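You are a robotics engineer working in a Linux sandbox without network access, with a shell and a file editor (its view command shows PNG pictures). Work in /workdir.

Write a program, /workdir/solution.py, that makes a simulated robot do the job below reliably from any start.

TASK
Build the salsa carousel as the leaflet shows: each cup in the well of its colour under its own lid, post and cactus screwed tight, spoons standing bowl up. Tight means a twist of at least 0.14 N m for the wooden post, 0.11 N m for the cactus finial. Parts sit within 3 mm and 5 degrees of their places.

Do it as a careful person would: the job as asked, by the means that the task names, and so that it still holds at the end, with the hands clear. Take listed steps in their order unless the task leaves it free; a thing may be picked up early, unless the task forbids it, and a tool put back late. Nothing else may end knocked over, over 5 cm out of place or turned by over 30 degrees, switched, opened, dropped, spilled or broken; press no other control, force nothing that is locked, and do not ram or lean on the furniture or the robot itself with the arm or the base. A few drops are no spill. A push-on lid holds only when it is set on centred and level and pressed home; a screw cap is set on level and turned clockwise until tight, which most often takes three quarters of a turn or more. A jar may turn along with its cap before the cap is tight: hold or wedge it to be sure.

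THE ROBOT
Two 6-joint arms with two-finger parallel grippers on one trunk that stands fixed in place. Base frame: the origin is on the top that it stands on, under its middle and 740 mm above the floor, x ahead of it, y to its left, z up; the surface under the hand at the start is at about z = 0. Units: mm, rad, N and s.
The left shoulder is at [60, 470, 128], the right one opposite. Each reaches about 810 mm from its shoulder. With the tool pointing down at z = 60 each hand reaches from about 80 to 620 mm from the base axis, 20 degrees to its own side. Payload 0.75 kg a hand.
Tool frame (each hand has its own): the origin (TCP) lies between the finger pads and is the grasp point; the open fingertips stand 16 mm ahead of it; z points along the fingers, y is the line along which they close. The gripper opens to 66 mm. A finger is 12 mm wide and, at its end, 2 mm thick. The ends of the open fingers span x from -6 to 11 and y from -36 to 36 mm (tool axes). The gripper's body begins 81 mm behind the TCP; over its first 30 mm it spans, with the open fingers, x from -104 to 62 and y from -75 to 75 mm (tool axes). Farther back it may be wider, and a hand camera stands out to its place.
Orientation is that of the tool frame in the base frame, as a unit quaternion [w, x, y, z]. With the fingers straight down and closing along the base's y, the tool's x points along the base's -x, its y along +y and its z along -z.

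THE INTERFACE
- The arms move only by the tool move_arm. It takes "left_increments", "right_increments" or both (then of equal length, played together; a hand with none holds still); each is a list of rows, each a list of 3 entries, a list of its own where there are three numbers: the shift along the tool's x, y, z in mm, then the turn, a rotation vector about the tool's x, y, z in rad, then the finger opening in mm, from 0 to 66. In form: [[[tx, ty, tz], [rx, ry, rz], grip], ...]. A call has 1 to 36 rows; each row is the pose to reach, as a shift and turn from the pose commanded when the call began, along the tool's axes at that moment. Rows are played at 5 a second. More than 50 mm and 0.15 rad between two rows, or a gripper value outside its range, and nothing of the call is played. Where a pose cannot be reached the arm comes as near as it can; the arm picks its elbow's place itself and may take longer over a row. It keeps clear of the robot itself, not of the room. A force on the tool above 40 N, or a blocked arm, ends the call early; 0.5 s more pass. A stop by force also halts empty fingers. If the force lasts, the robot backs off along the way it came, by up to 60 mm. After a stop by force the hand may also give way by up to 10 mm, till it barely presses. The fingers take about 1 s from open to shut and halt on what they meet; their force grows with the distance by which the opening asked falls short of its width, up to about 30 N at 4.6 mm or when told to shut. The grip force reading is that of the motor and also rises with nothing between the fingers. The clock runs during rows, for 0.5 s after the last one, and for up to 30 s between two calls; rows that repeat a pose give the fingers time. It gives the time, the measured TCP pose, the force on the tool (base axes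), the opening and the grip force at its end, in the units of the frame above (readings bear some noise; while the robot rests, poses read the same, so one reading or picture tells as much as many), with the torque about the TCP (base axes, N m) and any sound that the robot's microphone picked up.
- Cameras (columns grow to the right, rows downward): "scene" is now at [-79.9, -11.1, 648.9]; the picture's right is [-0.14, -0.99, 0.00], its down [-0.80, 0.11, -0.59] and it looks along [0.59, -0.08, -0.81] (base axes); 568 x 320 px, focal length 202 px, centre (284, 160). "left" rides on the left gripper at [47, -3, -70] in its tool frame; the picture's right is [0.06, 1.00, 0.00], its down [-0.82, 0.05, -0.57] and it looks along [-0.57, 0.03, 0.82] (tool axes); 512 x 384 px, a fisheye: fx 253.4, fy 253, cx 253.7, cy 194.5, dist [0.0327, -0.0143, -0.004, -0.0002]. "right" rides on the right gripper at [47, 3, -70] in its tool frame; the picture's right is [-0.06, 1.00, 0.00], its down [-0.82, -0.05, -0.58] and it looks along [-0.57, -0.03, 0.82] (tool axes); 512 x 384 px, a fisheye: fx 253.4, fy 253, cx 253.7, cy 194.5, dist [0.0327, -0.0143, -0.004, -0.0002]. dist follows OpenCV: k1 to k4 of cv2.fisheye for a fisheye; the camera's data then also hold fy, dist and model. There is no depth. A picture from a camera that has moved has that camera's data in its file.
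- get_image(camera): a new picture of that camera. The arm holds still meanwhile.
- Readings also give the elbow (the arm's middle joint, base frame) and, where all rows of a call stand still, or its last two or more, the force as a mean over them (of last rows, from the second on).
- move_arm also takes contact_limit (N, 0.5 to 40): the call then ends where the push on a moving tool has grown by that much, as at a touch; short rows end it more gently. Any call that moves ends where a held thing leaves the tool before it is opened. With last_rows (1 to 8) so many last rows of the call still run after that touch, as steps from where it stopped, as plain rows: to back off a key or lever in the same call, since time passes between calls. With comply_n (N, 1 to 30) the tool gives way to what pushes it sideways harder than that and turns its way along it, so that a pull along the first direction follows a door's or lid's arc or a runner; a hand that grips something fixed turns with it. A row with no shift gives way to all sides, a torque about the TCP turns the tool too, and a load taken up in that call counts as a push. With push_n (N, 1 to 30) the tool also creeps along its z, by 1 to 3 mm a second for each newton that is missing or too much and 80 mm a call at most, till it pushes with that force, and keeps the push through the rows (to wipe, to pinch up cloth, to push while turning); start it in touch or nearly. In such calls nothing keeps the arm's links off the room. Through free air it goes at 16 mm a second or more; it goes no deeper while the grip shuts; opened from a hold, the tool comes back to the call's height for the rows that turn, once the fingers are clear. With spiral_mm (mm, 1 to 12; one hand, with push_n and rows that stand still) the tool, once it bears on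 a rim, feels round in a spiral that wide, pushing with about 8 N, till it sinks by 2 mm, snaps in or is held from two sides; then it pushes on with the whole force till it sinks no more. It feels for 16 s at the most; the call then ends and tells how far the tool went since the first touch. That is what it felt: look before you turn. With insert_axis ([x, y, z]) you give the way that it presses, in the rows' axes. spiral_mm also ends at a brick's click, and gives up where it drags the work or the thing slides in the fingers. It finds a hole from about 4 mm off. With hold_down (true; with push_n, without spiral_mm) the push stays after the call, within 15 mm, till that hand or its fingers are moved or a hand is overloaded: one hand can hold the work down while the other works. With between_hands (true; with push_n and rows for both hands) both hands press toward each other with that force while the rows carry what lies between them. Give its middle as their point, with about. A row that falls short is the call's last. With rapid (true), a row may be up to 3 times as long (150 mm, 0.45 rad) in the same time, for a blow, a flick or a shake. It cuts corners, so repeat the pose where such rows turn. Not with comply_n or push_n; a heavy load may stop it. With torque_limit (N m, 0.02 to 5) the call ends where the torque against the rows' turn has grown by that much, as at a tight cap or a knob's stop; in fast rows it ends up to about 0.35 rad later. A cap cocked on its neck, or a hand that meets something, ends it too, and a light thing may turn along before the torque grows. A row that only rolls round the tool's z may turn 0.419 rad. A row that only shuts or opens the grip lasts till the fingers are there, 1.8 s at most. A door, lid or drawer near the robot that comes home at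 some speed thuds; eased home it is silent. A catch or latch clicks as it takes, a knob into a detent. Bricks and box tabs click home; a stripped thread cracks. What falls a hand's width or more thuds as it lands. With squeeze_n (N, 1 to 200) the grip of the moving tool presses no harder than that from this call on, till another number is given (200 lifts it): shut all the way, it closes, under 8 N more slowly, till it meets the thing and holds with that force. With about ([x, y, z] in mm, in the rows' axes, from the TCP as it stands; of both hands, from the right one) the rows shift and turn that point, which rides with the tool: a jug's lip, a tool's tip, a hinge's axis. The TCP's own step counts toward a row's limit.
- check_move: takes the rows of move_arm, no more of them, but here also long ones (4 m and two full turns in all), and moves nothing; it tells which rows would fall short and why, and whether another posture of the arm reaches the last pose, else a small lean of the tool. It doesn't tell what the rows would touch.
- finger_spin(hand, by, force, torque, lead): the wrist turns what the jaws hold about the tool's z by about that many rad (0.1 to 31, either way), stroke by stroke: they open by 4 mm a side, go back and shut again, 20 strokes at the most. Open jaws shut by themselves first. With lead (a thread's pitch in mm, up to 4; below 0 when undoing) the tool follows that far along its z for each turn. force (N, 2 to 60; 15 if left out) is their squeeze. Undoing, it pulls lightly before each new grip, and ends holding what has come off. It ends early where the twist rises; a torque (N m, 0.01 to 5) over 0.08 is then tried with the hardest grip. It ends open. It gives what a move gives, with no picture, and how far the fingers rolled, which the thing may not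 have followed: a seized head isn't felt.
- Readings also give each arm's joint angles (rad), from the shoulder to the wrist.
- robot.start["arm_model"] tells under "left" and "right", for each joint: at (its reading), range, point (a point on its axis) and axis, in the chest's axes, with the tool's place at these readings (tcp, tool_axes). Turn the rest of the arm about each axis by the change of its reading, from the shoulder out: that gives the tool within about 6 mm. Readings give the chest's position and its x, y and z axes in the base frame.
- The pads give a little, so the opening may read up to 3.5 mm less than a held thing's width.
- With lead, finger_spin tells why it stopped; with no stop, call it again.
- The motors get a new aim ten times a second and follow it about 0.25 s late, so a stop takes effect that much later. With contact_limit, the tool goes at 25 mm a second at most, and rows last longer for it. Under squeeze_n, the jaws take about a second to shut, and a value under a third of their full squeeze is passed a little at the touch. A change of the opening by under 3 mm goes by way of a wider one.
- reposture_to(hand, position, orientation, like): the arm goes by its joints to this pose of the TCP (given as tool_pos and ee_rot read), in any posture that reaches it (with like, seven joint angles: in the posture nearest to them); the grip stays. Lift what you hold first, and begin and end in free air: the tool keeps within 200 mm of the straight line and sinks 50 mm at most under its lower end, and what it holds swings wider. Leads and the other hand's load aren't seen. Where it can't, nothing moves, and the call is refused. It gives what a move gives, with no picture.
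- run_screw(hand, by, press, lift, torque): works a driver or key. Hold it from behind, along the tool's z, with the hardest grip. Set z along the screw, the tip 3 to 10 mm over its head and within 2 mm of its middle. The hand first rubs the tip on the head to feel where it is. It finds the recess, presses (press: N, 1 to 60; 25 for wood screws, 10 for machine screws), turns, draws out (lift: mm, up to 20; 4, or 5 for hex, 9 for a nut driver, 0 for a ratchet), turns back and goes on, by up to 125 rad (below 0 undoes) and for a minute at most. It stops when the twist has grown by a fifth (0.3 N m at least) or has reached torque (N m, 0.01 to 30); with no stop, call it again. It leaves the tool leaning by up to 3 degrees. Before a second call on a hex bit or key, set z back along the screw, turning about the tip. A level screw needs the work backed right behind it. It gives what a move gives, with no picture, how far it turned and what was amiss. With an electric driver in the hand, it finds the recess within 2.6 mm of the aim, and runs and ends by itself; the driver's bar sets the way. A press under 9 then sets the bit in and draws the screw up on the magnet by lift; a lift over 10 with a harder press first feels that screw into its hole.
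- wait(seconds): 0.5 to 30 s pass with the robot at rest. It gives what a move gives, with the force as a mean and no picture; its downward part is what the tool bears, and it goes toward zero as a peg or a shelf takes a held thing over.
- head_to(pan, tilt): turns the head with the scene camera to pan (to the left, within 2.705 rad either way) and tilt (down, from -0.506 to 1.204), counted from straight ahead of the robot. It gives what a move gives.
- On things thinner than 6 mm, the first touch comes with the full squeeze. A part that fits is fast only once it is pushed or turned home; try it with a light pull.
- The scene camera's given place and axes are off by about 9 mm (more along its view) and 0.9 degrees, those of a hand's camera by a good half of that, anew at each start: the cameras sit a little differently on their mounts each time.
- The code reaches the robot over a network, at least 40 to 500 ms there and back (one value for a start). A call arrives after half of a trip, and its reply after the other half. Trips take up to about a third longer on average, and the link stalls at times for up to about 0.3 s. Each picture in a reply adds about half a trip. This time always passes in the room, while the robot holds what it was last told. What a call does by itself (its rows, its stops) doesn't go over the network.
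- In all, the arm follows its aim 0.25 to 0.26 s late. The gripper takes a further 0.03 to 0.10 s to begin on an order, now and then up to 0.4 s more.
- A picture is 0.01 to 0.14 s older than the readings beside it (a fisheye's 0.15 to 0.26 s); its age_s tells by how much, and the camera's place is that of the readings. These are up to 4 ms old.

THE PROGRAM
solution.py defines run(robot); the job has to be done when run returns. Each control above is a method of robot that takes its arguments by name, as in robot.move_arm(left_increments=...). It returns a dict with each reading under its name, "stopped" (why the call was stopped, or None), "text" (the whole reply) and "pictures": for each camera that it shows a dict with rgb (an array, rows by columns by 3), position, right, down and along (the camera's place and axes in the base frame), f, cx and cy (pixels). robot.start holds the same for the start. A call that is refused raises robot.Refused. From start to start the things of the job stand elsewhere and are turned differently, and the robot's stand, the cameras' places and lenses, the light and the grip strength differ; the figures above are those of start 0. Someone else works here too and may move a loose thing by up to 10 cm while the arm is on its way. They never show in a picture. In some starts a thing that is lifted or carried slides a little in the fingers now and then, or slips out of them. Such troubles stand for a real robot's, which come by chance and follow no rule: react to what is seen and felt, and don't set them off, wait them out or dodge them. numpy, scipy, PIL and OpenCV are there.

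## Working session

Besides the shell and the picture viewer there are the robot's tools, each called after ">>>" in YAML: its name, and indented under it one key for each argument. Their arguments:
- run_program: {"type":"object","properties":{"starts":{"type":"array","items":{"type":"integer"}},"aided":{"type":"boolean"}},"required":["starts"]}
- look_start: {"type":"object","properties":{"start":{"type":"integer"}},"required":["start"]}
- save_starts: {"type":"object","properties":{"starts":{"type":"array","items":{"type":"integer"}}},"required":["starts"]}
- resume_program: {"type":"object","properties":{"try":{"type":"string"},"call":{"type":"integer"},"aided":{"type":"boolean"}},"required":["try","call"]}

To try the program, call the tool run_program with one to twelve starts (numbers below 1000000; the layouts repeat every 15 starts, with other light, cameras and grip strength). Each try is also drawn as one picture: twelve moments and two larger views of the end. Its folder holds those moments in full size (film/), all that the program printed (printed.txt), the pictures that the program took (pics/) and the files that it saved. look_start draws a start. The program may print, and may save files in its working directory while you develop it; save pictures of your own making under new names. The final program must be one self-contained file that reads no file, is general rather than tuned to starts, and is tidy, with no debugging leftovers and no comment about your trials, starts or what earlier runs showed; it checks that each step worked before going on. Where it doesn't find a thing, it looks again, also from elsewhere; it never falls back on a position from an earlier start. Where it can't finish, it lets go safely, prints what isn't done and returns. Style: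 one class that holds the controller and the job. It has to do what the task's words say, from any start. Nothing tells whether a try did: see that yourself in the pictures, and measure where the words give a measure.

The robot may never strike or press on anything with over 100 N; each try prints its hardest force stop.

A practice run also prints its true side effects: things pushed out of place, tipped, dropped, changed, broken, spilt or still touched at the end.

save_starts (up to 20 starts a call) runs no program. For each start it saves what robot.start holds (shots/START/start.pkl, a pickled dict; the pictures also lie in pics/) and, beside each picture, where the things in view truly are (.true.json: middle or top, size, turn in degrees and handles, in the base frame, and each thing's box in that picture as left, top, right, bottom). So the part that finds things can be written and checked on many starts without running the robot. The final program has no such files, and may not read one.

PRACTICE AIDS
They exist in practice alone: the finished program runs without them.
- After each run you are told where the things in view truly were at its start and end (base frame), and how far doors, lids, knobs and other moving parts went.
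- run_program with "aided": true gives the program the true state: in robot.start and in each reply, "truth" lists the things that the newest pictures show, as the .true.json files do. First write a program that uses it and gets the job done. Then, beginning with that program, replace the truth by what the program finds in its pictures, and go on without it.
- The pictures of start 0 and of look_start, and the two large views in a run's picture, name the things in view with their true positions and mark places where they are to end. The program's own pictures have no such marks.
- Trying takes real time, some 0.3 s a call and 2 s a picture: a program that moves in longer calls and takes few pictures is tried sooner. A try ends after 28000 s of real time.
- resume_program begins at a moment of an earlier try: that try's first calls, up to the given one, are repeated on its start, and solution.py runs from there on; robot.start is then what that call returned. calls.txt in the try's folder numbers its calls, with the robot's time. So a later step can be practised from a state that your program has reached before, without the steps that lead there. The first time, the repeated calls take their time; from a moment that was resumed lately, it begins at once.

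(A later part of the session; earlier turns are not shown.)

```bash
cd /workdir/dev; cat p2_vision.py p3_kin.py
```

```text
# ---------------------------------------------------------------------------------------------
# Vision. Things are found by matching drawn templates, and measured by fitting their edges.
# A scene is a list of (body, pose).

OPPONENT = np.array([[0.25, 0.25, 0.25], [0.71, -0.71, 0], [0.41, 0.41, -0.82]], np.float32)
RGB = np.array(list(COLOURS.values()), np.float32)
TABLE_LOW, TABLE_HIGH = np.array([-40, -620]), np.array([660, 650])


def tint(rgb):
    """Log brightness and two hues that hardly change with the light."""
    total = rgb.sum(-1, keepdims=True) + 40
    return np.concatenate([0.2 * np.log(total), rgb @ OPPONENT[1:].T * 2 / total], -1).astype(np.float32)


TINTS = tint(RGB) - tint(RGB[0])


def make_view(picture):
    rgb = np.asarray(picture["rgb"]).astype(np.float32)
    axes = rotation_of(np.stack([picture["right"], picture["down"], picture["along"]], 1))
    dist = picture["dist"] if picture.get("model") == "fisheye" else None
    unlit = cv2.morphologyEx((cv2.blur(rgb, (5, 5)).max(2) < 9).astype(np.uint8), cv2.MORPH_OPEN, np.ones((9, 9)))
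    return SimpleNamespace(
        pose=pose(picture["position"], axes), rgb=rgb, dist=dist, blind=cv2.dilate(unlit, np.ones((11, 11))) > 0,
        focal=np.array([picture["f"], picture.get("fy", picture["f"])]), centre=np.array([picture["cx"], picture["cy"]]))


def fisheye_stretch(dist, angle):
    square = angle * angle
    return 1 + square * (dist[0] + square * (dist[1] + square * (dist[2] + square * dist[3])))


def project(view, points):
    local = (points - view.pose[:3, 3]) @ view.pose[:3, :3]
    if view.dist is None:
        return view.centre + view.focal * local[..., :2] / np.maximum(local[..., 2:], 1e-3)
    radius = np.hypot(local[..., :1], local[..., 1:2]) + 1e-9
    angle = np.minimum(np.arctan2(radius, local[..., 2:]), 1.6)
    return view.centre + view.focal * local[..., :2] / radius * angle * fisheye_stretch(view.dist, angle)


def rays(view, pixels):
    plane = (np.asarray(pixels, float) - view.centre) / view.focal
    radius = np.hypot(plane[..., :1], plane[..., 1:]) + 1e-12
    angle = np.arctan(radius) if view.dist is None else np.minimum(radius, 1.6)
    for _ in range(0 if view.dist is None else 3):
        angle = np.minimum(radius / fisheye_stretch(view.dist, angle), 1.6)
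    return np.concatenate([plane * np.sin(angle) / radius, np.cos(angle)], -1) @ view.pose[:3, :3].T


def at_height(view, pixels, height):
    direction, eye = rays(view, pixels), view.pose[:3, 3]
    return eye + direction * (height - eye[2]) / np.minimum(direction[..., 2:], -1e-3)


def on_table(points):
    return ((points[..., :2] > TABLE_LOW) & (points[..., :2] < TABLE_HIGH)).all(-1)


def pixel_grid(left, top, columns, rows, step):
    return np.stack(np.meshgrid(left + step * np.arange(columns), top + step * np.arange(rows)), -1)


def visible(view, pixels):
    rows, columns = view.blind.shape
    x, y = pixels[..., 0], pixels[..., 1]
    blind = view.blind[np.clip(y, 0, rows - 1).astype(int), np.clip(x, 0, columns - 1).astype(int)]
    return (x > 2) & (x < columns - 3) & (y > 2) & (y < rows - 3) & ~blind


def blind_out(view, points, margin):
    """Leaves the hull of these points out of every measurement."""
    ahead = points[(points - view.pose[:3, 3]) @ view.pose[:3, 2] > 5]
    if len(ahead) > 2:
        mask = np.zeros(view.blind.shape, np.uint8)
        hull = cv2.convexHull(np.clip(project(view, ahead), -3000, 3000).round().astype(np.int32))
        view.blind = view.blind | (cv2.dilate(cv2.fillConvexPoly(mask, hull, 1), np.ones((2 * margin + 1,) * 2)) > 0)


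def develop(view):
    """Evens out the light and the colour cast, taking the bare table as grey."""
    small, (rows, columns) = view.rgb[2::4, 2::4], view.blind.shape
    places, hue = at_height(view, pixel_grid(2, 2, small.shape[1], small.shape[0], 4), 0), tint(small)
    bare = on_table(places) & ~view.blind[2::4, 2::4] & (np.hypot(hue[..., 1], hue[..., 2]) < 0.12)
    if bare.sum() < 100:
        bare = ~view.blind[2::4, 2::4]
    bare &= small.sum(2) > 0.55 * np.percentile(small.sum(2)[bare], 70)
    view.rgb = view.rgb * (RGB[0] / np.maximum(np.median(small[bare], 0), 20))
    view.image, hue = view.rgb @ OPPONENT.T, tint(view.rgb[2::4, 2::4])
    weight = (bare & (np.hypot(hue[..., 1], hue[..., 2]) < 0.05)).astype(np.float32)
    _, patches, details, _ = cv2.connectedComponentsWithStats(cv2.erode(weight, np.ones((2, 2))).astype(np.uint8))
    wide = (patches > 0) & (details[patches, cv2.CC_STAT_AREA] > 60)
    view.table = cv2.convexHull(np.vstack([places[wide][:, :2], view.pose[:2, 3]]).astype(np.float32))
    ground = cv2.GaussianBlur((hue - tint(RGB[0])) * weight[..., None], (0, 0), 5)
    ground /= cv2.GaussianBlur(weight, (0, 0), 5)[..., None] + 0.02
    view.tint = (tint(view.rgb) - tint(RGB[0]) - cv2.resize(ground, (columns, rows))) * ~view.blind[..., None]
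    smooth = cv2.GaussianBlur(view.image, (0, 0), 1.0)
    view.slope = np.stack(np.gradient(smooth, axis=(1, 0)), 2) * ~view.blind[..., None, None]


def off_table(view, point):
    """How far a point lies outside the table, as the picture shows it."""
    return max(-cv2.pointPolygonTest(view.table, (float(point[0]), float(point[1])), True), 0)


def hit_piece(piece, origin, directions):
    """Distance along each ray to the piece and the material there, in the piece's frame."""
    with np.errstate(all="ignore"):
        if piece.outline is None:
            planes = np.stack([(-piece.half - origin) / directions, (piece.half - origin) / directions])
            enter, leave = planes.min(0).max(1), planes.max(0).min(1)
            return np.where((enter < leave) & (enter > 0), enter, np.inf), np.full(len(enter), piece.material)
        (r0, z0), (r1, z1), rise = piece.outline[:-1].T, piece.outline[1:].T, directions[:, 2:]
        slope = (r1 - r0) / np.where(z0 == z1, 1, z1 - z0)
        radius = r0 + slope * (origin[2] - z0)
        flat, across = (directions[:, :2] ** 2).sum(1)[:, None], (directions[:, :2] @ origin[:2])[:, None]
        a, b = flat - (slope * rise) ** 2, across - radius * slope * rise
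        root = np.sqrt(b * b - a * (origin[:2] @ origin[:2] - radius ** 2))
        depth = np.full(a.shape, np.inf)
        for t in ((-b - root) / a, (-b + root) / a):
            height = origin[2] + t * rise
            depth = np.where((t > 0) & (t < depth) & ((height - z0) * (height - z1) <= 0), t, depth)
        t = (z0 - origin[2]) / rise
        r = np.sqrt(origin[:2] @ origin[:2] + 2 * t * across + t * t * flat)
        depth = np.where(z0 == z1, np.where((t > 0) & ((r - r0) * (r - r1) <= 0), t, np.inf), depth)
    return depth.min(1), piece.material[depth.argmin(1)]


def cast(view, pixels, scene):
    """The material, the number of the body and its distance at each pixel."""
    eye, directions = view.pose[:3, 3], rays(view, pixels.reshape(-1, 2))
    depth = np.full(len(directions), np.inf)
    material, owner = np.zeros(len(depth), int), np.full(len(depth), -1)

    def passing(chosen, centre, radius):
        offset = centre - eye
        return chosen[offset @ offset - (directions[chosen] @ offset) ** 2 < radius ** 2]

    for number, (body, where) in enumerate(scene):
        near = passing(np.arange(len(depth)), apply(where, body.middle), body.bound)
        for piece in body.pieces if len(near) else ():
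            frame = where @ piece.pose
            hits = passing(near, frame[:3, 3], np.linalg.norm(piece.half))
            if len(hits):
                found, made_of = hit_piece(piece, (eye - frame[:3, 3]) @ frame[:3, :3], directions[hits] @ frame[:3, :3])
                closer = found < depth[hits]
                hits = hits[closer]
                depth[hits], material[hits], owner[hits] = found[closer], made_of[closer], number
    return [array.reshape(pixels.shape[:-1]) for array in (material, owner, depth)]


def line_points(start, end, step):
    count = int(np.clip(np.linalg.norm(end - start) / step + 0.7, 1, 60))
    return start + ((np.arange(count) + 0.5) / count)[:, None] * (end - start), np.tile(unit(end - start), (count, 1))


def piece_contour(piece, eye, step):
    """Runs of points, with their tangents, where a piece may show an edge."""
    if piece.outline is None:
        corners = np.array(list(product((-1, 1), repeat=3)))
        return [line_points(a * piece.half, b * piece.half, step)
                for a, b in combinations(corners, 2) if (a != b).sum() == 1]
    runs = []
    for radius, height in piece.outline[piece.outline[:, 0] > 0]:
        angles = np.linspace(0, 2 * np.pi, int(np.clip(2 * np.pi * radius / step, 12, 160)), endpoint=False)
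        outward = np.stack([np.cos(angles), np.sin(angles), 0 * angles], 1)
        runs.append((radius * outward + height * UP, outward[:, [1, 0, 2]] * [-1, 1, 0]))
    for (r0, z0), (r1, z1) in zip(piece.outline[:-1], piece.outline[1:]):
        cosine = (r0 + (r1 - r0) * (eye[2] - z0) / (z1 - z0)) / (np.hypot(*eye[:2]) + 1e-9) if z0 != z1 else 1
        for side in (-1, 1) if abs(cosine) < 1 else ():
            outward = level(heading(eye) + side * np.arccos(cosine))
            runs.append(line_points(r0 * outward + z0 * UP, r1 * outward + z1 * UP, step))
    return runs


def edge_normals(view, points, tangents):
    pixels = project(view, points)
    along = unit(project(view, points + 0.05 * tangents) - pixels)
    return pixels, along[:, ::-1] * [1, -1]


def body_edges(view, body, where, others):
    """The edges that a body should show, each with the step in colour across it."""
    eye, points, tangents = view.pose[:3, 3], [], []
    step = min(np.linalg.norm(apply(where, body.middle) - eye) * 4 / view.focal[0], body.bound / 6)
    for piece in body.pieces:
        for run, along in piece_contour(piece, apply(inverse(where @ piece.pose), eye), step):
            points.append(apply(piece.pose, run))
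            tangents.append(along @ piece.pose[:3, :3].T)
    points = np.vstack(points)
    pixels, normals = edge_normals(view, apply(where, points), np.vstack(tangents) @ where[:3, :3].T)
    seen = visible(view, pixels)
    points, pixels, normals = points[seen], pixels[seen], normals[seen]
    material, owner, depth = cast(view, np.stack([pixels - 0.15 * normals, pixels + 0.15 * normals]),
                                  [(body, where), *others])
    contrast = (RGB[material[1]] - RGB[material[0]]) @ OPPONENT.T
    distance = np.linalg.norm(apply(where, points) - eye, axis=1)
    real = ((np.linalg.norm(contrast, axis=1) > 18) & (material != MATERIAL["mixed"]).all(0)
            & (np.where(owner == 0, depth, np.inf).min(0) < np.inf) & (depth.min(0) > distance - 6))
    return SimpleNamespace(points=points[real], normals=normals[real], contrast=unit(contrast[real]))


def edge_strength(slope, contrast):
    """How much of a slope is the expected one. A shadow may hide the step in brightness, but not that in hue."""
    hue = contrast[..., 1:]
    strengths = [np.maximum((seen * wanted).sum(-1), 0) ** 2 / (np.linalg.norm(seen, axis=-1) + 1e-6) for seen, wanted in (
        (slope, contrast), (slope[..., 1:], unit(hue) * (np.linalg.norm(hue, axis=-1, keepdims=True) > 0.5)))]
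    return np.maximum(strengths[0], 1.1 * strengths[1])


def seek_edges(view, pixels, edges, reach):
    """How far along each normal the likeliest edge lies, and how strong it is."""
    pitch = 0.5 if reach < 5 else 1.0
    offsets = np.arange(-reach - 2 * pitch, reach + 2.01 * pitch, pitch)
    line = pixels[:, None] + offsets[None, :, None] * edges.normals[:, None]
    profile = 0
    for aside in (-1, 0, 1):
        where = (line + aside * (edges.normals[:, None, ::-1] * [-1, 1])).astype(np.float32)
        profile = profile + cv2.remap(view.image, where, None, cv2.INTER_CUBIC, borderMode=cv2.BORDER_REPLICATE) / 3
    slope = (profile[:, 2:] - profile[:, :-2]) / (2 * pitch)
    strength = edge_strength(slope, edges.contrast[:, None])
    before, at, after = strength[:, :-2], strength[:, 1:-1], strength[:, 2:]
    score = at * ((at >= after) & (at > before) & visible(view, line[:, 2:-2])) * np.exp(-0.5 * (offsets[2:-2] / reach) ** 2)
    best = np.arange(len(pixels)), score.argmax(1)
    curve = np.minimum(before[best] - 2 * at[best] + after[best], -1e-6)
    return offsets[2:-2][best[1]] + 0.5 * pitch * np.clip((before[best] - after[best]) / curve, -1, 1), score[best]


def pixel_jacobian(view, points, about):
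    """The pixels of some points, and how a twist about a point moves them."""
    pixels = project(view, points)
    shift = np.stack([project(view, points + 0.01 * axis) - pixels for axis in np.eye(3)], 2) * 100
    return pixels, np.concatenate([shift, np.cross((points - about)[:, None], shift)], 2)


def best_shift(view, pixels, edges, spread):
    """The shift in the picture, likely under this spread, at which the edges show best."""
    reach = int(min(3 * np.sqrt(spread.diagonal().max()), 44) / 2) + 1
    shifts = pixel_grid(-2 * reach, -2 * reach, 2 * reach + 1, 2 * reach + 1, 2).reshape(-1, 2)
    few = slice(None, None, len(pixels) // 90 + 1)
    spots = np.clip(pixels[few].round().astype(int) + shifts[:, None], 0, np.array(view.blind.shape[::-1]) - 1)
    slope = np.einsum("snac,na->snc", view.slope[spots[..., 1], spots[..., 0]], edges.normals[few].astype(np.float32))
    match = edge_strength(slope, edges.contrast[few])
    match /= match + 5
    return shifts[np.argmax(match.mean(1) - 0.006 * (shifts @ np.linalg.inv(spread) * shifts).sum(1))]


def fit_pose(view, find_edges, where, spread, coarse=(7,)):
    """Fits a pose, known to within this covariance of its twist, to the edges in the picture.

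    Gives the pose, the information that the picture holds on it, and the share of edges that showed.
    """
    first, edges, prior = where, find_edges(where), np.linalg.inv(spread)
    result = SimpleNamespace(pose=where, information=None, share=0.0)
    if len(edges.points) < 12:
        return result
    pixels, jacobian = pixel_jacobian(view, apply(where, edges.points), where[:3, 3])
    mean = jacobian.mean(0)
    blur, reaches = mean @ spread @ mean.T + 0.25 * np.eye(2), (4, 2.5, 2)
    if blur.diagonal().max() > 3:
        where = twisted(where, spread @ mean.T @ np.linalg.solve(blur, best_shift(view, pixels, edges, blur)))
        reaches = (*coarse, *reaches)
    for reach in reaches:
        if reach > 2 and where is not first:
            edges = find_edges(where)
        if len(edges.points) < 12:
            return result
        pixels = project(view, apply(where, edges.points))
        offsets, strength = seek_edges(view, pixels, edges, reach)
        target, trust = pixels + offsets[:, None] * edges.normals, np.clip(strength / 3 - 1, 0, 1)
        for scale in (reach / 2, reach / 3, reach / 4):
            pixels, jacobian = pixel_jacobian(view, apply(where, edges.points), where[:3, 3])
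            jacobian, miss = np.einsum("na,nak->nk", edges.normals, jacobian), ((target - pixels) * edges.normals).sum(1)
            weight = trust / (1 + (miss / scale) ** 2) / (2 * scale) ** 2
            information, pull = jacobian.T @ (jacobian * weight[:, None]), jacobian.T @ (weight * miss)
            step = np.linalg.solve(information + prior, pull - prior @ twist_between(first, where))
            where = twisted(where, step)
    return SimpleNamespace(pose=where, information=information, pull=pull - information @ step,
                           share=np.mean((trust > 0.5) & (abs(miss) < 1.2)))


def colour_spots(view, colour, size, height, count):
    """Places on the table, at this height, that show the most of a colour."""
    wanted = TINTS[MATERIAL[colour]]
    along = view.tint @ wanted / (wanted @ wanted)
    astray = np.linalg.norm(view.tint - along[..., None] * wanted, axis=2) / np.linalg.norm(wanted)
    likeness = (np.clip(np.minimum(along, 1) - 1.5 * astray, 0, 1) * ~view.blind).astype(np.float32)
    columns, rows = (TABLE_HIGH - TABLE_LOW) // 3
    grid = np.dstack([pixel_grid(*TABLE_LOW, columns, rows, 3), np.full((rows, columns), height)])
    plan = cv2.remap(likeness, project(view, grid).astype(np.float32), None, cv2.INTER_LINEAR)
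    plan = cv2.GaussianBlur(plan, (0, 0), size / 6)
    peaks = (plan == cv2.dilate(plan, np.ones((int(size / 3) * 2 + 1,) * 2))) & (plan > 0.02)
    return [spot for spot in grid[peaks][np.argsort(-plan[peaks])] if off_table(view, spot) < 20][:count]


def match_template(view, scene, reach):
    """Slides a drawing of the scene over the picture, up to reach mm. Gives the best score and shift."""
    body, where = scene[0]
    centre = apply(where, body.middle)
    corners = project(view, np.vstack([apply(place, shape.points) for shape, place in scene]))
    step = max(1, int(np.ptp(corners, axis=0).max() / 30))
    if step > 14:
        return 0.0, np.zeros(3)
    left, top = np.floor(corners.min(0)) - 5 * step
    columns, rows = (np.ptp(corners, axis=0) / step).astype(int) + 11
    material, owner, _ = cast(view, pixel_grid(left - step / 4, top - step / 4, 2 * columns, 2 * rows, step / 2), scene)
    drawing = cv2.GaussianBlur(cv2.resize(TINTS[material], (columns, rows), interpolation=cv2.INTER_AREA), (0, 0), 0.6)
    support = sum(cv2.dilate((owner[::2, ::2] >= 0).astype(np.float32), np.ones((size, size))) for size in (5, 11)) / 2
    slack = int(np.clip(reach * view.focal[0] / np.linalg.norm(centre - view.pose[:3, 3]) / step, 2, 40))
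    fine = pixel_grid(left - (slack + 0.25) * step, top - (slack + 0.25) * step,
                      2 * (columns + 2 * slack), 2 * (rows + 2 * slack), step / 2).astype(np.float32)
    patch, shown = (cv2.resize(layer, None, fx=0.5, fy=0.5, interpolation=cv2.INTER_AREA) for layer in (
        cv2.remap(view.tint, fine, None, cv2.INTER_LINEAR), visible(view, fine).astype(np.float32)))
    energy = (cv2.matchTemplate((patch ** 2).sum(2) * shown, support, cv2.TM_CCORR)
              + cv2.matchTemplate(0.4 + 0.6 * shown, (drawing ** 2).sum(2), cv2.TM_CCORR))
    score = 2 * cv2.matchTemplate(patch * shown[..., None], drawing, cv2.TM_CCORR) / (energy + 1e-6)
    _, best, _, spot = cv2.minMaxLoc(score)
    return best, at_height(view, project(view, centre) + (np.array(spot) - slack) * step, centre[2]) - centre

# ---------------------------------------------------------------------------------------------
# Arm kinematics. An error vector describes how the true arm differs from the one that is read.

JOINTS = [0, 1, 3, 4, 5, 6]
OFFSETS, SAG, BASE, LINKS, WRIST, DRIFT = (
    slice(0, 6), slice(6, 9), slice(9, 15), slice(15, 21), slice(21, 27), slice(27, 33))
DRIFT_SIGMA = np.r_[[0.4] * 3, [0.002] * 3]
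ERROR_SIGMA = np.r_[0.015, 0.02, 0.02, 0.045, 0.045, 0.045, [0.008] * 3, 5, 5, 3, [0.008] * 3, [2.0] * 6,
                    1, 1, 2, [0.005] * 3, DRIFT_SIGMA]
NO_ERROR = np.zeros(len(ERROR_SIGMA))
STRIDE = np.repeat([36.0, 0.13], 3)  # The usual shift and turn of one row.
DOWN = np.diag([-1.0, 1.0, -1.0])


def make_chain(model, chest):
    """The arm with all its joints at zero, where it stands straight up."""
    chain = SimpleNamespace(
        points=np.array(model["point"], float)[JOINTS] + chest, axes=unit(np.array(model["axis"], float)[JOINTS]),
        tool=pose(np.array(model["tcp"]) + chest, rotation_of(np.array(model["tool_axes"]).T)),
        limits=np.array(model["range"])[JOINTS])
    chain.tool, chain.points, chain.axes = forward(chain, -np.array(model["at"])[JOINTS])
    return chain


def forward(chain, joints, error=NO_ERROR):
    """Tool pose, joint points and joint axes at these joint angles."""
    angles, shoulder = joints + error[OFFSETS], chain.points[1]
    upper, fore = np.sin(joints[1]), np.sin(joints[1] + joints[2])
    angles[[1, 2, 4]] += error[SAG] * [upper + fore, fore, np.sin(joints[1] + joints[2] + joints[4])]
    rotation = turn(error[BASE][3:])
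    shift = error[BASE][:3] + shoulder - rotation @ shoulder
    points, axes = np.empty((6, 3)), np.empty((6, 3))
    for j in range(6):
        if j in (2, 3):
            shift = shift + rotation @ error[LINKS][3 * j - 6:3 * j - 3]
        points[j], axes[j] = rotation @ chain.points[j] + shift, rotation @ chain.axes[j]
        rotation = rotation @ turn(chain.axes[j] * angles[j])
        shift = points[j] - rotation @ chain.points[j]
    tool = pose(shift, rotation) @ chain.tool @ pose(error[WRIST][:3], turn(error[WRIST][3:]))
    return twisted(tool, error[DRIFT]), points, axes


def ideal_joints(chain, target):
    """Joint angles of a flawless arm, elbow up and wrist bent down, or None out of reach."""
    shoulder, elbow, wrist = chain.points[[1, 2, 4]]
    upper, fore = np.linalg.norm(elbow - shoulder), np.linalg.norm(wrist - elbow)
    reach = apply(target @ inverse(chain.tool), wrist) - shoulder
    bend = (reach @ reach - upper ** 2 - fore ** 2) / (2 * upper * fore)
    if abs(bend) >= 1:
        return None
    bend = np.arccos(bend)
    lean = np.arctan2(np.hypot(*reach[:2]), reach[2]) - np.arctan2(fore * np.sin(bend), upper + fore * np.cos(bend))
    hand = (turn_z(heading(reach)) @ turn([0, lean + bend, 0])).T @ target[:3, :3] @ chain.tool[:3, :3].T
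    crook = np.arctan2(*(elbow - shoulder)[[0, 2]])
    sense = np.sign(chain.axes[:, 2])
    return np.array([sense[0] * heading(reach), lean - crook, bend + crook, sense[3] * heading(hand[:, 2]),
                     np.arccos(np.clip(hand[2, 2], -1, 1)), sense[5] * np.arctan2(hand[2, 1], -hand[2, 0])])


def solve_joints(chain, target, error=NO_ERROR, rounds=3):
    """Joint readings at which the true tool is at the target, or None."""
    aim, joints = target, ideal_joints(chain, target)
    for _ in range(rounds):
        if joints is None:
            return None
        aim = aim @ inverse(forward(chain, joints, error)[0]) @ target
        joints = ideal_joints(chain, aim)
    inside = joints is not None and (joints > chain.limits[:, 0] + 0.03).all() and (joints < chain.limits[:, 1] - 0.03).all()
    return joints if inside and joints[2] > 0.36 and joints[4] > 0.2 else None


def friction_lag(joints):
    """How far friction holds each joint behind its command. At the shoulder that grows with the reach."""
    reach = 305 * np.sin(joints[1] + 0.2) + 300 * np.sin(joints[1] + joints[2])
    return np.array([1.6, 2 + 0.023 * abs(reach), 7.3, 1.6, 2.5, 1.6]) / 1000


def refine_joints(chain, joints, tool, joint_sigma, turn_sigma):
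    """Sharpens rounded joint readings by a reading of the tool's pose."""
    expected, points, axes = forward(chain, joints)
    jacobian = np.hstack([np.cross(axes, expected[:3, 3] - points), axes]).T
    noise = np.diag(np.repeat([0.1, turn_sigma], 3) ** 2) / joint_sigma ** 2
    return joints + jacobian.T @ np.linalg.solve(jacobian @ jacobian.T + noise, twist_between(expected, tool))


def error_jacobian(chain, joints, error):
    tool = forward(chain, joints, error)[0]
    return np.stack([twist_between(tool, forward(chain, joints, error + step)[0]) / step.max()
                     for step in np.diag(ERROR_SIGMA * 1e-3)], 1)


def strides(start, end, stride=STRIDE):
    return np.linalg.norm((twist_between(start, end) / stride).reshape(2, 3), axis=1).max()


def eased(length):
    """Fractions of a way that is this many full steps long, starting and ending gently."""
    time = np.linspace(0, 1, int(np.ceil(1.25 * length + min(length, 1.0))) + 1)[1:]
    return np.where(time < 0.2, time ** 2 / 0.32, np.where(time > 0.8, 1 - (1 - time) ** 2 / 0.32, (time - 0.1) / 0.8))


# ---------------------------------------------------------------------------------------------
# The gripper's shape, and clearances.

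PAD = np.array([3.7, 0.0, 13.0])  # Where a thing is held: the middle of the pads, just behind their tips.
MAX_OPENING = 66.0
FINGER_OUTLINE = [((8.7, 1.67, 16), (19.4, 25.4, -38), 22), ((-1.2, 0, 16), (-27, 7.1, -55), 26),
                  ((8.7, 0, 16), (-1.2, 0, 16), 8), ((2.3, 1.8, -2.2), (-16.2, 7, -54), 16),
                  ((2.3, 1.8, -2.2), (10.4, 5.9, -42.5), 10)]
FINGER_HULLS = [[(8.7, 0, 16), (-1.2, 0, 16), (8.7, 1.7, 16), (-30, 7.5, -63), (19.4, 25.4, -38), (19.4, 5, -38),
                 (15, 26, -63)],
                [(x, y, z) for x, z in ((20, -40), (28, -46), (31, -54), (28, -62), (22, -81), (-35, -81), (-30, -63))
                 for y in (6.5, 29)]]
FINGER = np.array([(x, y, 16 - back, 0.05 * back) for back in (0, 4, 8, 13, 19, 26, 34, 43, 54, 66, 80)
                   for x in np.linspace(-1.2 - 0.36 * back, 8.7 + (0.2 if back < 55 else 0.3) * back, 3)
                   for y in (0.1 * back, min(1.7 + 0.44 * back, 29))])
PALM = np.array([(x, y, z, 16) for x in np.linspace(-94, 52, 8) for y in np.linspace(-65, 65, 7)
                 for z in (-91, -120, -150) if z == -91 or x in (-94, 52) or abs(y) == 65]
                + [(47, 0, -76, 18), (0, 0, -190, 50)])
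MAST = make_body(rod(52, 0, 45, "iron"), rod(28, 0, 400, "iron", (5, 0, 30), turn([0, -0.36, 0])))
ARM_BASE = make_body(rod(108, 0, 20, "iron"), rod(72, 20, 90, "iron"), rod(55, 90, 170, "iron"),
                     slab((110, 110, 80), "iron", (-130, 0, 40)))
SHOULDER_ROOM = make_body(rod(75, 90, 230, "iron"))
HAND = make_body(slab((170, 150, 80), "iron", (-21, 0, -121)), slab((60, 120, 97), "iron", (0, 0, -32)),
                 rod(50, -240, -160, "iron"))
LINK = make_body(rod(42, -40, 345, "iron"))
TABLE = make_body(slab((2000, 2000, 20), "table", (0, 0, -10)))


def on_fingers(points, opening):
    """Points on one shut finger, repeated on both fingers at this opening."""
    points = np.array(points, float)
    points[:, 1] += opening / 2
    mirrored = points.copy()
    mirrored[:, 1] *= -1
    return [points, mirrored]


def finger_edges(view, tool, opening):
    runs = [(start + np.linspace(0.05, 0.75, count)[:, None] * np.subtract(end, start), np.subtract(end, start))
            for start, end, count in FINGER_OUTLINE]
    points = np.vstack(on_fingers(np.vstack([run for run, _ in runs]), opening))
    tangents = np.vstack(on_fingers(np.vstack([np.tile(unit(along), (len(run), 1)) for run, along in runs]), 0))
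    inside = np.repeat(np.vstack(on_fingers([(-1, 4.9, -33)], opening)), len(points) // 2, 0)
    pixels, normals = edge_normals(view, apply(tool, points), tangents @ tool[:3, :3].T)
    normals *= np.sign(((pixels - project(view, apply(tool, inside))) * normals).sum(1))[:, None]
    return SimpleNamespace(points=points, normals=normals, contrast=np.tile([1.0, 0, 0], (len(points), 1)))


def hand_balls(opening):
    """Balls (x, y, z, radius) that fill the gripper."""
    return np.vstack([*on_fingers(FINGER, min(opening, MAX_OPENING)), PALM])


def make_solids(scene):
    pieces = [(piece, where @ piece.pose) for body, where in scene for piece in body.pieces]
    return SimpleNamespace(frames=np.array([frame for _, frame in pieces]), half=np.array([p.half for p, _ in pieces]),
                           turned=np.array([piece.outline is not None for piece, _ in pieces]))


def distances(solids, points):
    """The distance from each point to the nearest solid, where that is under 80 mm."""
    centres, reach = solids.frames[:, :3, 3], np.einsum("mij,mj->mi", abs(solids.frames[:, :3, :3]), solids.half) + 80
    near = ((centres + reach > points.min(0)) & (centres - reach < points.max(0))).all(1)
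    local = abs((points - centres[near, None]) @ solids.frames[near, :3, :3])
    beyond, turned = local - solids.half[near, None], solids.turned[near]
    beyond[turned, :, 0] = np.hypot(local[turned, :, 0], local[turned, :, 1]) - solids.half[near][turned, :1]
    beyond[turned, :, 1] = -1e3
    return (np.linalg.norm(np.maximum(beyond, 0), axis=2) + np.minimum(beyond.max(2), 0)).min(0, initial=80)
```

```bash
cd /workdir/dev; cat p4_parts.py p5_est.py
```

```text
# ---------------------------------------------------------------------------------------------
# The things on the table, and how they are held. Angles here are in degrees.

ROUND = range(0, 360, 15)
TILTS = (0, 12, -12, 24, -24, 36, -36, 48, -48, 60, -60, 75, -75, 90, -90)
FROM_BEHIND = ((0, 0, -60), (0, 0, -24))
ON_TABLE = np.array([1, 1, 0, 0, 0, 0.0])
HEAD_ANGLES = [(0, 1.0), (0.6, 1.0), (-0.6, 1.0), (0, 0.8), (0, 1.2)]
TRAVEL_ROOM = 24.0
SCREW_REACH = 525.0  # How far from its shoulder an upright hand can still turn the cactus.
WRIST_FRICTION = 0.1  # At most this much of the twist that is read, in N m, is not on the thread.
STAGES = ("ring", "turntable", "collar", "cup", "lid", "post", "cactus", "spoon")


def grip(height, width, tilts, azimuths=ROUND, way=FROM_BEHIND, pad=PAD, axis=np.eye(4), opening=None):
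    """A family of grasps with the pads at this height on an axis. The way in is given in the tool's axes."""
    return SimpleNamespace(centre=axis @ pose(height * UP), width=width, tilts=tilts, azimuths=azimuths, way=way,
                           pad=np.array(pad), opening=opening or min(width + 20, MAX_OPENING))


def screw_grips(height, width):
    """Upright grasps, entered from the side, in which the wrist's roll alone turns the thing."""
    return [grip(height, width, (0,), ROUND, ((50 * side, 0, -20), (22 * side, 0, -10)), (0, 0, PAD[2]), opening=62)
            for side in (1, -1)]


def grasp_pose(family, azimuth, tilt):
    return family.centre @ pose(rotation=spin(azimuth)[:3, :3] @ turn([0, -np.radians(tilt), 0]) @ DOWN) @ pose(-family.pad)


def spin(degrees, centre=(0, 0, 0)):
    """A turn about an upright axis."""
    return pose(centre, turn_z(np.radians(degrees))) @ pose(-np.array(centre))


def approach(tool, way, lift=0.0):
    """A tool pose, the poses by which the fingers come and go, and the pose that much higher."""
    return [tool, *[tool @ pose(step) for step in way], *([pose(lift * UP) @ tool] if lift else [])]


CRANK_GRIPS = [grip(17, 21, TILTS[:11], (60, 75, 90, 105, 120, 240, 255, 270, 285, 300), axis=socket, opening=34)
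               for socket in SOCKETS]
DRAG_GRIPS = [grip(32, 12, TILTS[:7], way=((0, 0, -80), (0, 0, -45)))]


def describe(name, body, colour, yaws=(0,), pitches=(), grips=(), host=None, seats=(), entry=0.0, spins=ROUND,
             twist=0.0, screw_grips=()):
    """Yaws: upright turns that look different. Pitches: ways to lie. Seats: its places on its host, which it
    enters from that far above, turned by any of the spins. Twist: what makes it tight, in N m."""
    return dict(locals())


def inventory():
    """The things in the order in which they are looked for."""
    half_turn = range(0, 180, 15)
    yield describe("turntable", turntable_body(), "wood", ROUND, (), [grip(21, 36, TILTS[:5])], "foot", [pose(22 * UP)], 55)
    yield describe("foot", FOOT, "iron")
    yield describe("rack", RACK, "pine", half_turn)
    yield describe("peg block", PEG_BLOCK, "pine", half_turn)
    yield describe("leaflet", leaflet_body(), "print", range(-20, 21, 5))
    for colour, well in zip(WELL_COLOURS, WELLS):
        yield describe(f"{colour} lid", lid_body(colour), colour, (0,), (140,), [grip(20, 14, TILTS)],
                       f"{colour} cup", [pose(40 * UP)], 5)
        yield describe(f"{colour} cup", cup_body(colour), colour, (0,), (90,), [grip(35, 55.4, TILTS)],
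                       "turntable", [pose(well)], 5)
    yield describe("cactus", cactus_body(), "green", half_turn, (90,),
                   [grip(42, 15.8, TILTS, (0, 180)), grip(42, 48, TILTS, (90, 270))], "post", [pose(74.5 * UP)], 9,
                   twist=0.11, screw_grips=screw_grips(18, 15.8))
    yield describe("post", POST, "wood", (0,), (90,), [grip(58, 23, TILTS[:7]), *[grip(z, 23, TILTS[7:]) for z in (50, 34)]],
                   "foot", [pose(65 * UP)], 12, twist=0.14, screw_grips=screw_grips(36, 23))
    for name, body, colour, width, height in (("ring", RING, "white", 54, 14), ("collar", COLLAR, "brass", 28, 56)):
        yield describe(name, body, colour, (0,), (), [grip(4.7, width, TILTS[:1]), grip(6.5, width, TILTS[1:5])],
                       "foot", [pose(height * UP)], 77 - height)
    for ordinal in ("first", "second", "third", "fourth"):
        yield describe(f"{ordinal} spoon", SPOON, "teal", half_turn[::3], (90,), [grip(52, 10.8, TILTS[5:])],
                       "turntable", SOCKETS, 24, (0, 180))


def stances(thing, fallen):
    """Poses in which a thing can rest on the table."""
    options = [spin(yaw) for yaw in thing.marker.yaws]
    if fallen:
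        options += [spin(yaw) @ pose(rotation=turn([np.radians(pitch), 0, 0])) for pitch in thing.pitches for yaw in ROUND]
    return [pose(-apply(option, thing.body.points)[:, 2].min() * UP) @ option for option in options]


class CarouselBuilder:
    """Keeps one joint estimate of arms, cameras and things, and builds the carousel by it.

    The estimate is a tree of nodes with a common covariance. A node's parent is the table (None),
    the arm that carries it or the thing that it sits on.
    """

    def __init__(self, robot):
        self.robot, self.nodes, self.covariance = robot, [], np.zeros((0, 0))
        self.neck = self.add_node("neck", None, np.eye(4), np.zeros(6))
        self.head = self.add_node("scene", self.neck, np.eye(4), [6, 6, 9, 0.01, 0.01, 0.01])
        self.arms = [self.add_arm(name, robot.start) for name in ("left", "right")]
        self.things = {details["name"]: self.add_thing(details) for details in inventory()}
        self.spoons = [thing for thing in self.things.values() if thing.body is SPOON]
        self.dice, self.setbacks = np.random.default_rng(0), 0
        self.read(robot.start)

    # ----- The estimate

    def add_node(self, name, parent, relative, sigma, chain=None, **details):
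        first = len(self.covariance)
        self.covariance = block_diag(self.covariance, np.diag(np.square(sigma)))
        self.nodes.append(SimpleNamespace(name=name, parent=parent, relative=relative, chain=chain,
                                          slots=slice(first, len(self.covariance)), **details))
        return self.nodes[-1]

    def add_arm(self, name, start):
        model = start["arm_model"][name]
        chain, joints = make_chain(model, np.array(start["chest position"])), np.array(model["at"])[JOINTS]
        arm = self.add_node(name, None, forward(chain, joints)[0], ERROR_SIGMA, chain, error=NO_ERROR.copy(),
                            joints=joints, command=joints, expected=joints, sense=np.zeros(6), opening=MAX_OPENING,
                            held=None, family=None, view=None, jacobian=None)
        arm.mount = inverse(arm.relative) @ make_view(start["pictures"][name]).pose
        arm.camera = self.add_node(name, arm, arm.mount, [5, 5, 5, 0.008, 0.008, 0.008])
        return arm

    def add_thing(self, details):
        thing = self.add_node(parent=None, relative=np.eye(4), sigma=np.zeros(6), found=False, confirmed=False, seen=None,
                              seat=None, tight=False, refuted=[], origin=None, **details)
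        thing.marker = thing
        return thing

    def place(self, node):
        return np.eye(4) if node is None else self.place(node.parent) @ node.relative

    def lineage(self, node):
        return [] if node is None else [node, *self.lineage(node.parent)]

    def sensitivity(self, node, other):
        """How errors in the estimate move a node against another, as a twist about the first."""
        about, jacobian = self.place(node)[:3, 3], np.zeros((6, len(self.covariance)))
        for sign, link in [(1, link) for link in self.lineage(node)] + [(-1, link) for link in self.lineage(other)]:
            where = self.place(link)
            if link.chain and link.jacobian is None:
                link.jacobian = error_jacobian(link.chain, link.joints, link.error)
            own = link.jacobian if link.chain else np.kron(np.eye(2), where[:3, :3])
            jacobian[:, link.slots] += sign * np.vstack([own[:3] - skew(about - where[:3, 3]) @ own[3:], own[3:]])
        return jacobian

    def spread(self, node, other):
        jacobian = self.sensitivity(node, other)
        return jacobian @ self.covariance @ jacobian.T

    def tie(self, node, other, measured, information, pull=0):
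        """Iterated Kalman update by a measured pose of one node in the frame of another."""
        total = np.zeros(len(self.covariance))
        for _ in range(2):
            jacobian = self.sensitivity(node, other)
            miss = twist_between(self.place(node), self.place(other) @ measured) + jacobian @ total
            cross = self.covariance @ jacobian.T
            gain = cross @ np.linalg.inv(np.eye(6) + information @ jacobian @ cross)
            step = gain @ (information @ miss + pull) - total
            total += step
            for each in self.nodes:
                if each.chain:
                    each.error = each.error + step[each.slots]
                    each.relative = forward(each.chain, each.joints, each.error)[0]
                    each.jacobian = each.jacobian if abs(step[each.slots][OFFSETS]).max() < 0.003 else None
                else:
                    each.relative = each.relative @ pose(step[each.slots][:3], turn(step[each.slots][3:]))
        self.covariance -= gain @ information @ cross.T
        self.covariance = (self.covariance + self.covariance.T) / 2

    def attach(self, node, parent):
        where, change = self.place(node), np.eye(len(self.covariance))
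        change[node.slots] = np.kron(np.eye(2), where[:3, :3].T) @ self.sensitivity(node, parent)
        node.parent, node.relative = parent, inverse(self.place(parent)) @ where
        self.covariance = change @ self.covariance @ change.T

    def loosen(self, node, sigma, frame=None):
        """Allows for a movement of the node by about this twist, in a frame's axes or else the base's."""
        if node.chain:
            slots, effect = slice(node.slots.start + DRIFT.start, node.slots.stop), np.eye(6)
        else:
            frame = inverse(self.place(node)) @ (pose(self.place(node)[:3, 3]) if frame is None else frame)
            slots, effect = node.slots, np.kron(np.eye(2), frame[:3, :3])
            effect[:3, 3:] = skew(frame[:3, 3]) @ frame[:3, :3]
        self.covariance[slots, slots] += effect @ np.diag(np.square(sigma)) @ effect.T

    def put(self, thing, parent, relative, sigma):
        """Forgets all that was known about where a thing is."""
        self.covariance[thing.slots], self.covariance[:, thing.slots] = 0, 0
        thing.parent, thing.relative, thing.found, thing.confirmed = parent, relative, True, False
        self.loosen(thing, sigma)

    def set_joints(self, arm, joints):
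        """The arm's small, unmodelled error fades and builds up anew as it moves."""
        moved = twist_between(arm.relative, forward(arm.chain, joints, arm.error)[0])
        kept = np.exp(-np.linalg.norm(moved * [1, 1, 1, 150, 150, 150]) / 150)
        drift = slice(arm.slots.start + DRIFT.start, arm.slots.stop)
        arm.error[DRIFT] *= kept
        self.covariance[drift] *= kept
        self.covariance[:, drift] *= kept
        self.loosen(arm, DRIFT_SIGMA * np.sqrt(1 - kept ** 2))
        arm.joints, arm.relative = joints, forward(arm.chain, joints, arm.error)[0]
        arm.jacobian = arm.jacobian if kept > 0.98 else None

    def read(self, reply):
        for arm in self.arms:
            rotation = Rotation.from_quat(np.roll(reply[f"{arm.name}_ee_rot"], -1)).as_matrix()
            self.set_joints(arm, refine_joints(arm.chain, np.array(reply[f"{arm.name}_joint angles"])[JOINTS],
                                               pose(reply[f"{arm.name}_tool_pos"], rotation), 0.00035, 0.001))
            arm.width = reply[f"{arm.name}_gripper_width"]
        return reply

    def scene(self, but=()):
        return [(thing.body, self.place(thing)) for thing in self.things.values() if thing.found and thing not in but]

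    def limbs(self, arm):
        points = forward(arm.chain, arm.joints, arm.error)[1]
        return [(HAND, arm.relative), *[(LINK, pose(points[a], align(UP, unit(points[b] - points[a]))))
                                        for a, b in ((1, 2), (2, 4))]]

    def stands(self):
        return [(MAST, np.eye(4)), *[(ARM_BASE, pose(arm.chain.points[0] * [1, 1, 0])) for arm in self.arms]]

    # ----- Looking

    def photograph(self, arm=None):
        """A picture by an arm's camera, or by the head's, with the robot left out of it."""
        camera = arm.camera if arm else self.head
        view = make_view(self.robot.get_image(camera=camera.name)["pictures"][camera.name])
        if arm:
            self.set_joints(arm, refine_joints(arm.chain, arm.joints, view.pose @ inverse(arm.mount), 0.003, 0.0002))
        else:
            self.neck.relative = view.pose
        view.camera, view.pose = camera, self.place(camera)
        for hull in FINGER_HULLS if arm else ():
            for finger in on_fingers(hull, arm.width):
                blind_out(view, apply(arm.relative, finger), 3)
        for body, where in self.stands() + [limb for other in self.arms if other is not arm for limb in self.limbs(other)]:
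            for piece in body.pieces:
                blind_out(view, apply(where, rim_points(piece)), 1)
        develop(view)
        return view

    def fit_fingers(self, arm):
        view = make_view(self.robot.get_image(camera=arm.name)["pictures"][arm.name])
        develop(view)
        view.pose = self.place(arm.camera)
        spread = self.spread(arm, arm.camera) + np.diag([0.3] * 3 + [0.002] * 3) ** 2
        fits = [fit_pose(view, lambda where: finger_edges(view, where, arm.width), arm.relative @ pose(guess), spread,
                         coarse) for guess in product([0], (-6, 0, 6), (-10, 0, 10)) for coarse in ((7,), (18, 12, 7))]
        return max(fits, key=lambda fit: fit.share)

    def calibrate_camera(self, arm):
        """Finds how the camera sits on the hand, once the fingers' outline agrees at two openings."""
        mounts = []
        for number, opening in enumerate((66, 36, 52, 28, 60, 42, 66, 32)):
            if number > 2:
                self.travel(arm, self.parking(arm) + [0, 0, 0, 0, 0.4, (number - 5) * 0.9])
            self.play(arm, [], opening, rests=4)
            fit = self.fit_fingers(arm)
            if fit.share > 0.5:
                mounts.append(inverse(fit.pose) @ self.place(arm.camera))
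                if any(np.linalg.norm((mount - mounts[-1])[:3, 3]) < 1 for mount in mounts[:-1]):
                    self.accept(arm, arm.camera, fit, np.diag([0.15] * 3 + [0.002] * 3) ** 2)
                    return
        raise RuntimeError(f"the {arm.name} camera does not make out the fingers")

    def accept(self, node, camera, fit, floor):
        """Takes a fitted pose into the estimate, trusting it no further than the shapes are true."""
        damping = np.linalg.inv(np.eye(6) + fit.information @ floor)
        information, pull = damping @ fit.information, damping @ fit.pull
        measured, miss = inverse(self.place(camera)) @ fit.pose, twist_between(self.place(node), fit.pose)
        surprise = miss @ np.linalg.solve(np.eye(6) + information @ self.spread(node, camera), information @ miss)
        if surprise > 25 and not node.chain:
            resting = node.parent is None and self.place(node)[2, 2] > 0.99
            self.loosen(node, abs(miss) * ([1, 1, 0, 0, 0, 1] if resting else 1))
            if camera.parent.chain and node.parent is not camera.parent:
                self.loosen(camera.parent, 2 * DRIFT_SIGMA)
        self.tie(node, camera, measured, information, pull)
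        return surprise

    def masked(self, view, thing):
        """The view without the other things."""
        view = copy(view)
        for other in self.things.values():
            if other.found and thing not in self.lineage(other):
                for piece in other.body.pieces:
                    blind_out(view, apply(self.place(other), rim_points(piece)), 0)
        return view

    def observe(self, view, thing, doubts=(1.0,)):
        """Measures a thing where it should be, give or take the doubts in mm. None if it is not in view."""
        view.pose, where = self.place(view.camera), self.place(thing)
        sight = apply(where, thing.body.middle) - view.pose[:3, 3]
        pixel, along = np.linalg.norm(sight) / view.focal[0], np.outer(unit(sight), unit(sight))
        if visible(view, project(view, apply(where, thing.body.points))).mean() < 0.2:
            return None
        others, fit = self.scene(but=[thing]), None
        for doubt in doubts:
            spread = self.spread(thing, view.camera) + np.diag(np.repeat([doubt, 0.02 * doubt], 3)) ** 2
            blur = np.sqrt(np.linalg.eigvalsh((np.eye(3) - along) @ spread[:3, :3] @ (np.eye(3) - along))[-1])
            guesses = [(where, spread)]
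            if blur > 4 * pixel and unit(sight)[2] < -0.4 and thing.parent is None:
                score, shift = match_template(self.masked(view, thing), self.with_riders(thing, where), 3 * blur)
                known = block_diag((4 * pixel) ** 2 * (np.eye(3) + 15 * along), np.eye(3))
                if score > 0.3:
                    guesses.insert(0, (pose(shift) @ where, np.linalg.inv(np.linalg.inv(spread) + np.linalg.inv(known))))
            for guess in guesses:
                if fit is None or fit.share < 0.78:
                    trial = fit_pose(view, lambda at: body_edges(view, thing.body, at, others), *guess)
                    fit = trial if fit is None or trial.share > fit.share + 0.08 else fit
            if fit.share > 0.78:
                break
        if fit.information is None:
            return None
        if fit.share < 0.5:
            return False
        coarseness = 0.25 * pixel / thing.body.bound
        self.accept(thing, view.camera, fit, block_diag(
            (0.1 + 0.3 * pixel) ** 2 * np.eye(3) + (coarseness + 0.003) ** 2 * sight @ sight * along,
            (coarseness + 0.004) ** 2 * np.eye(3)))
        thing.confirmed |= view.camera is not self.head
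        return True

    def with_riders(self, thing, where):
        """The thing at this pose, with all that sits on it."""
        change = where @ inverse(self.place(thing))
        return [(thing.body, where)] + [(other.body, change @ self.place(other)) for other in self.things.values()
                                        if thing in self.lineage(other.parent)]

    def look(self, arm, *wanted):
        """Measures all that is near a hand's camera. Tells whether the wanted things are where they should be."""
        view = self.photograph(arm)
        sizes = {name: thing.body.bound / np.linalg.norm(apply(self.place(thing), thing.body.middle) - view.pose[:3, 3])
                 for name, thing in self.things.items() if thing.found and name != "leaflet"}
        for name in sorted(sizes, key=sizes.get, reverse=True):
            thing = self.things[name]
            near = np.linalg.norm(self.place(thing)[:3, 3] - view.pose[:3, 3]) < (300 if thing.confirmed else 400)
            thing.seen = self.observe(view, thing, (1, 5)) if thing in wanted else self.observe(view, thing) if near else None
        arm.view = view
        return all(thing.seen for thing in wanted)

    def search(self, view, thing, fallen=True, least=0.5):
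        """Looks for a thing all over the table, except where other things are known to be."""
        view = self.masked(view, thing)
        marker, options = thing.marker, stances(thing, fallen)
        best, middle = (least, None), apply(inverse(self.place(thing)) @ self.place(marker), marker.body.middle)
        for spot in colour_spots(view, marker.colour, min(thing.body.bound, 60), min(middle[2], 100), 5 + 15 // len(options)):
            for stance in options:
                where, shift = pose((spot - apply(stance, middle)) * [1, 1, 0]) @ stance, None
                for reach in (0.8 * thing.body.bound, 40):
                    if shift is None or np.linalg.norm(shift) > 40:
                        score, shift = match_template(view, self.with_riders(thing, where), reach)
                        where = pose(shift) @ where
                refuted = any(np.linalg.norm((where - each)[:3, 3]) < 25 for each in thing.refuted)
                score -= 0.04 * (stance[2, 2] < 0.9) + 0.3 * refuted + 0.07 * np.sqrt(off_table(view, apply(where, middle)))
                if score > best[0]:
                    best = score, where
        if best[1] is None:
            return False
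        where = pose(match_template(view, self.with_riders(thing, best[1]), 10)[1]) @ best[1]
        upright = where[2, 2] > 0.99
        yaw = 0.01 if upright and len(marker.yaws) == 1 else 0.2
        self.put(thing, None, where, [20, 20, 0.1, 0.001, 0.001, yaw] if upright else [20, 20, 2, 0.12, 0.12, yaw])
        return True

    def survey(self):
        """Finds the things with the head's camera, from several angles if need be."""
        for spoon, hole in zip(self.spoons, RACK_HOLES):
            self.put(spoon, self.things["rack"], hole, [0.5, 0.5, 0.5, 0.03, 0.03, 0.1])
            spoon.found = False
        for pan, tilt in HEAD_ANGLES:
            missing = [thing for thing in self.things.values() if not thing.found and thing not in self.spoons]
            if not missing:
                break
            self.read(self.robot.head_to(pan=pan, tilt=tilt))
            view = self.photograph()
            for least, thing in product((0.75, 0.5, 0.35), missing):
                if not thing.found and self.search(view, thing, thing.name in ("post", "cactus"),
                                                   0.4 if thing.name == "leaflet" else least):
                    self.observe(view, thing, [0])
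                for spoon in self.spoons:
                    spoon.found = self.things["rack"].found
```

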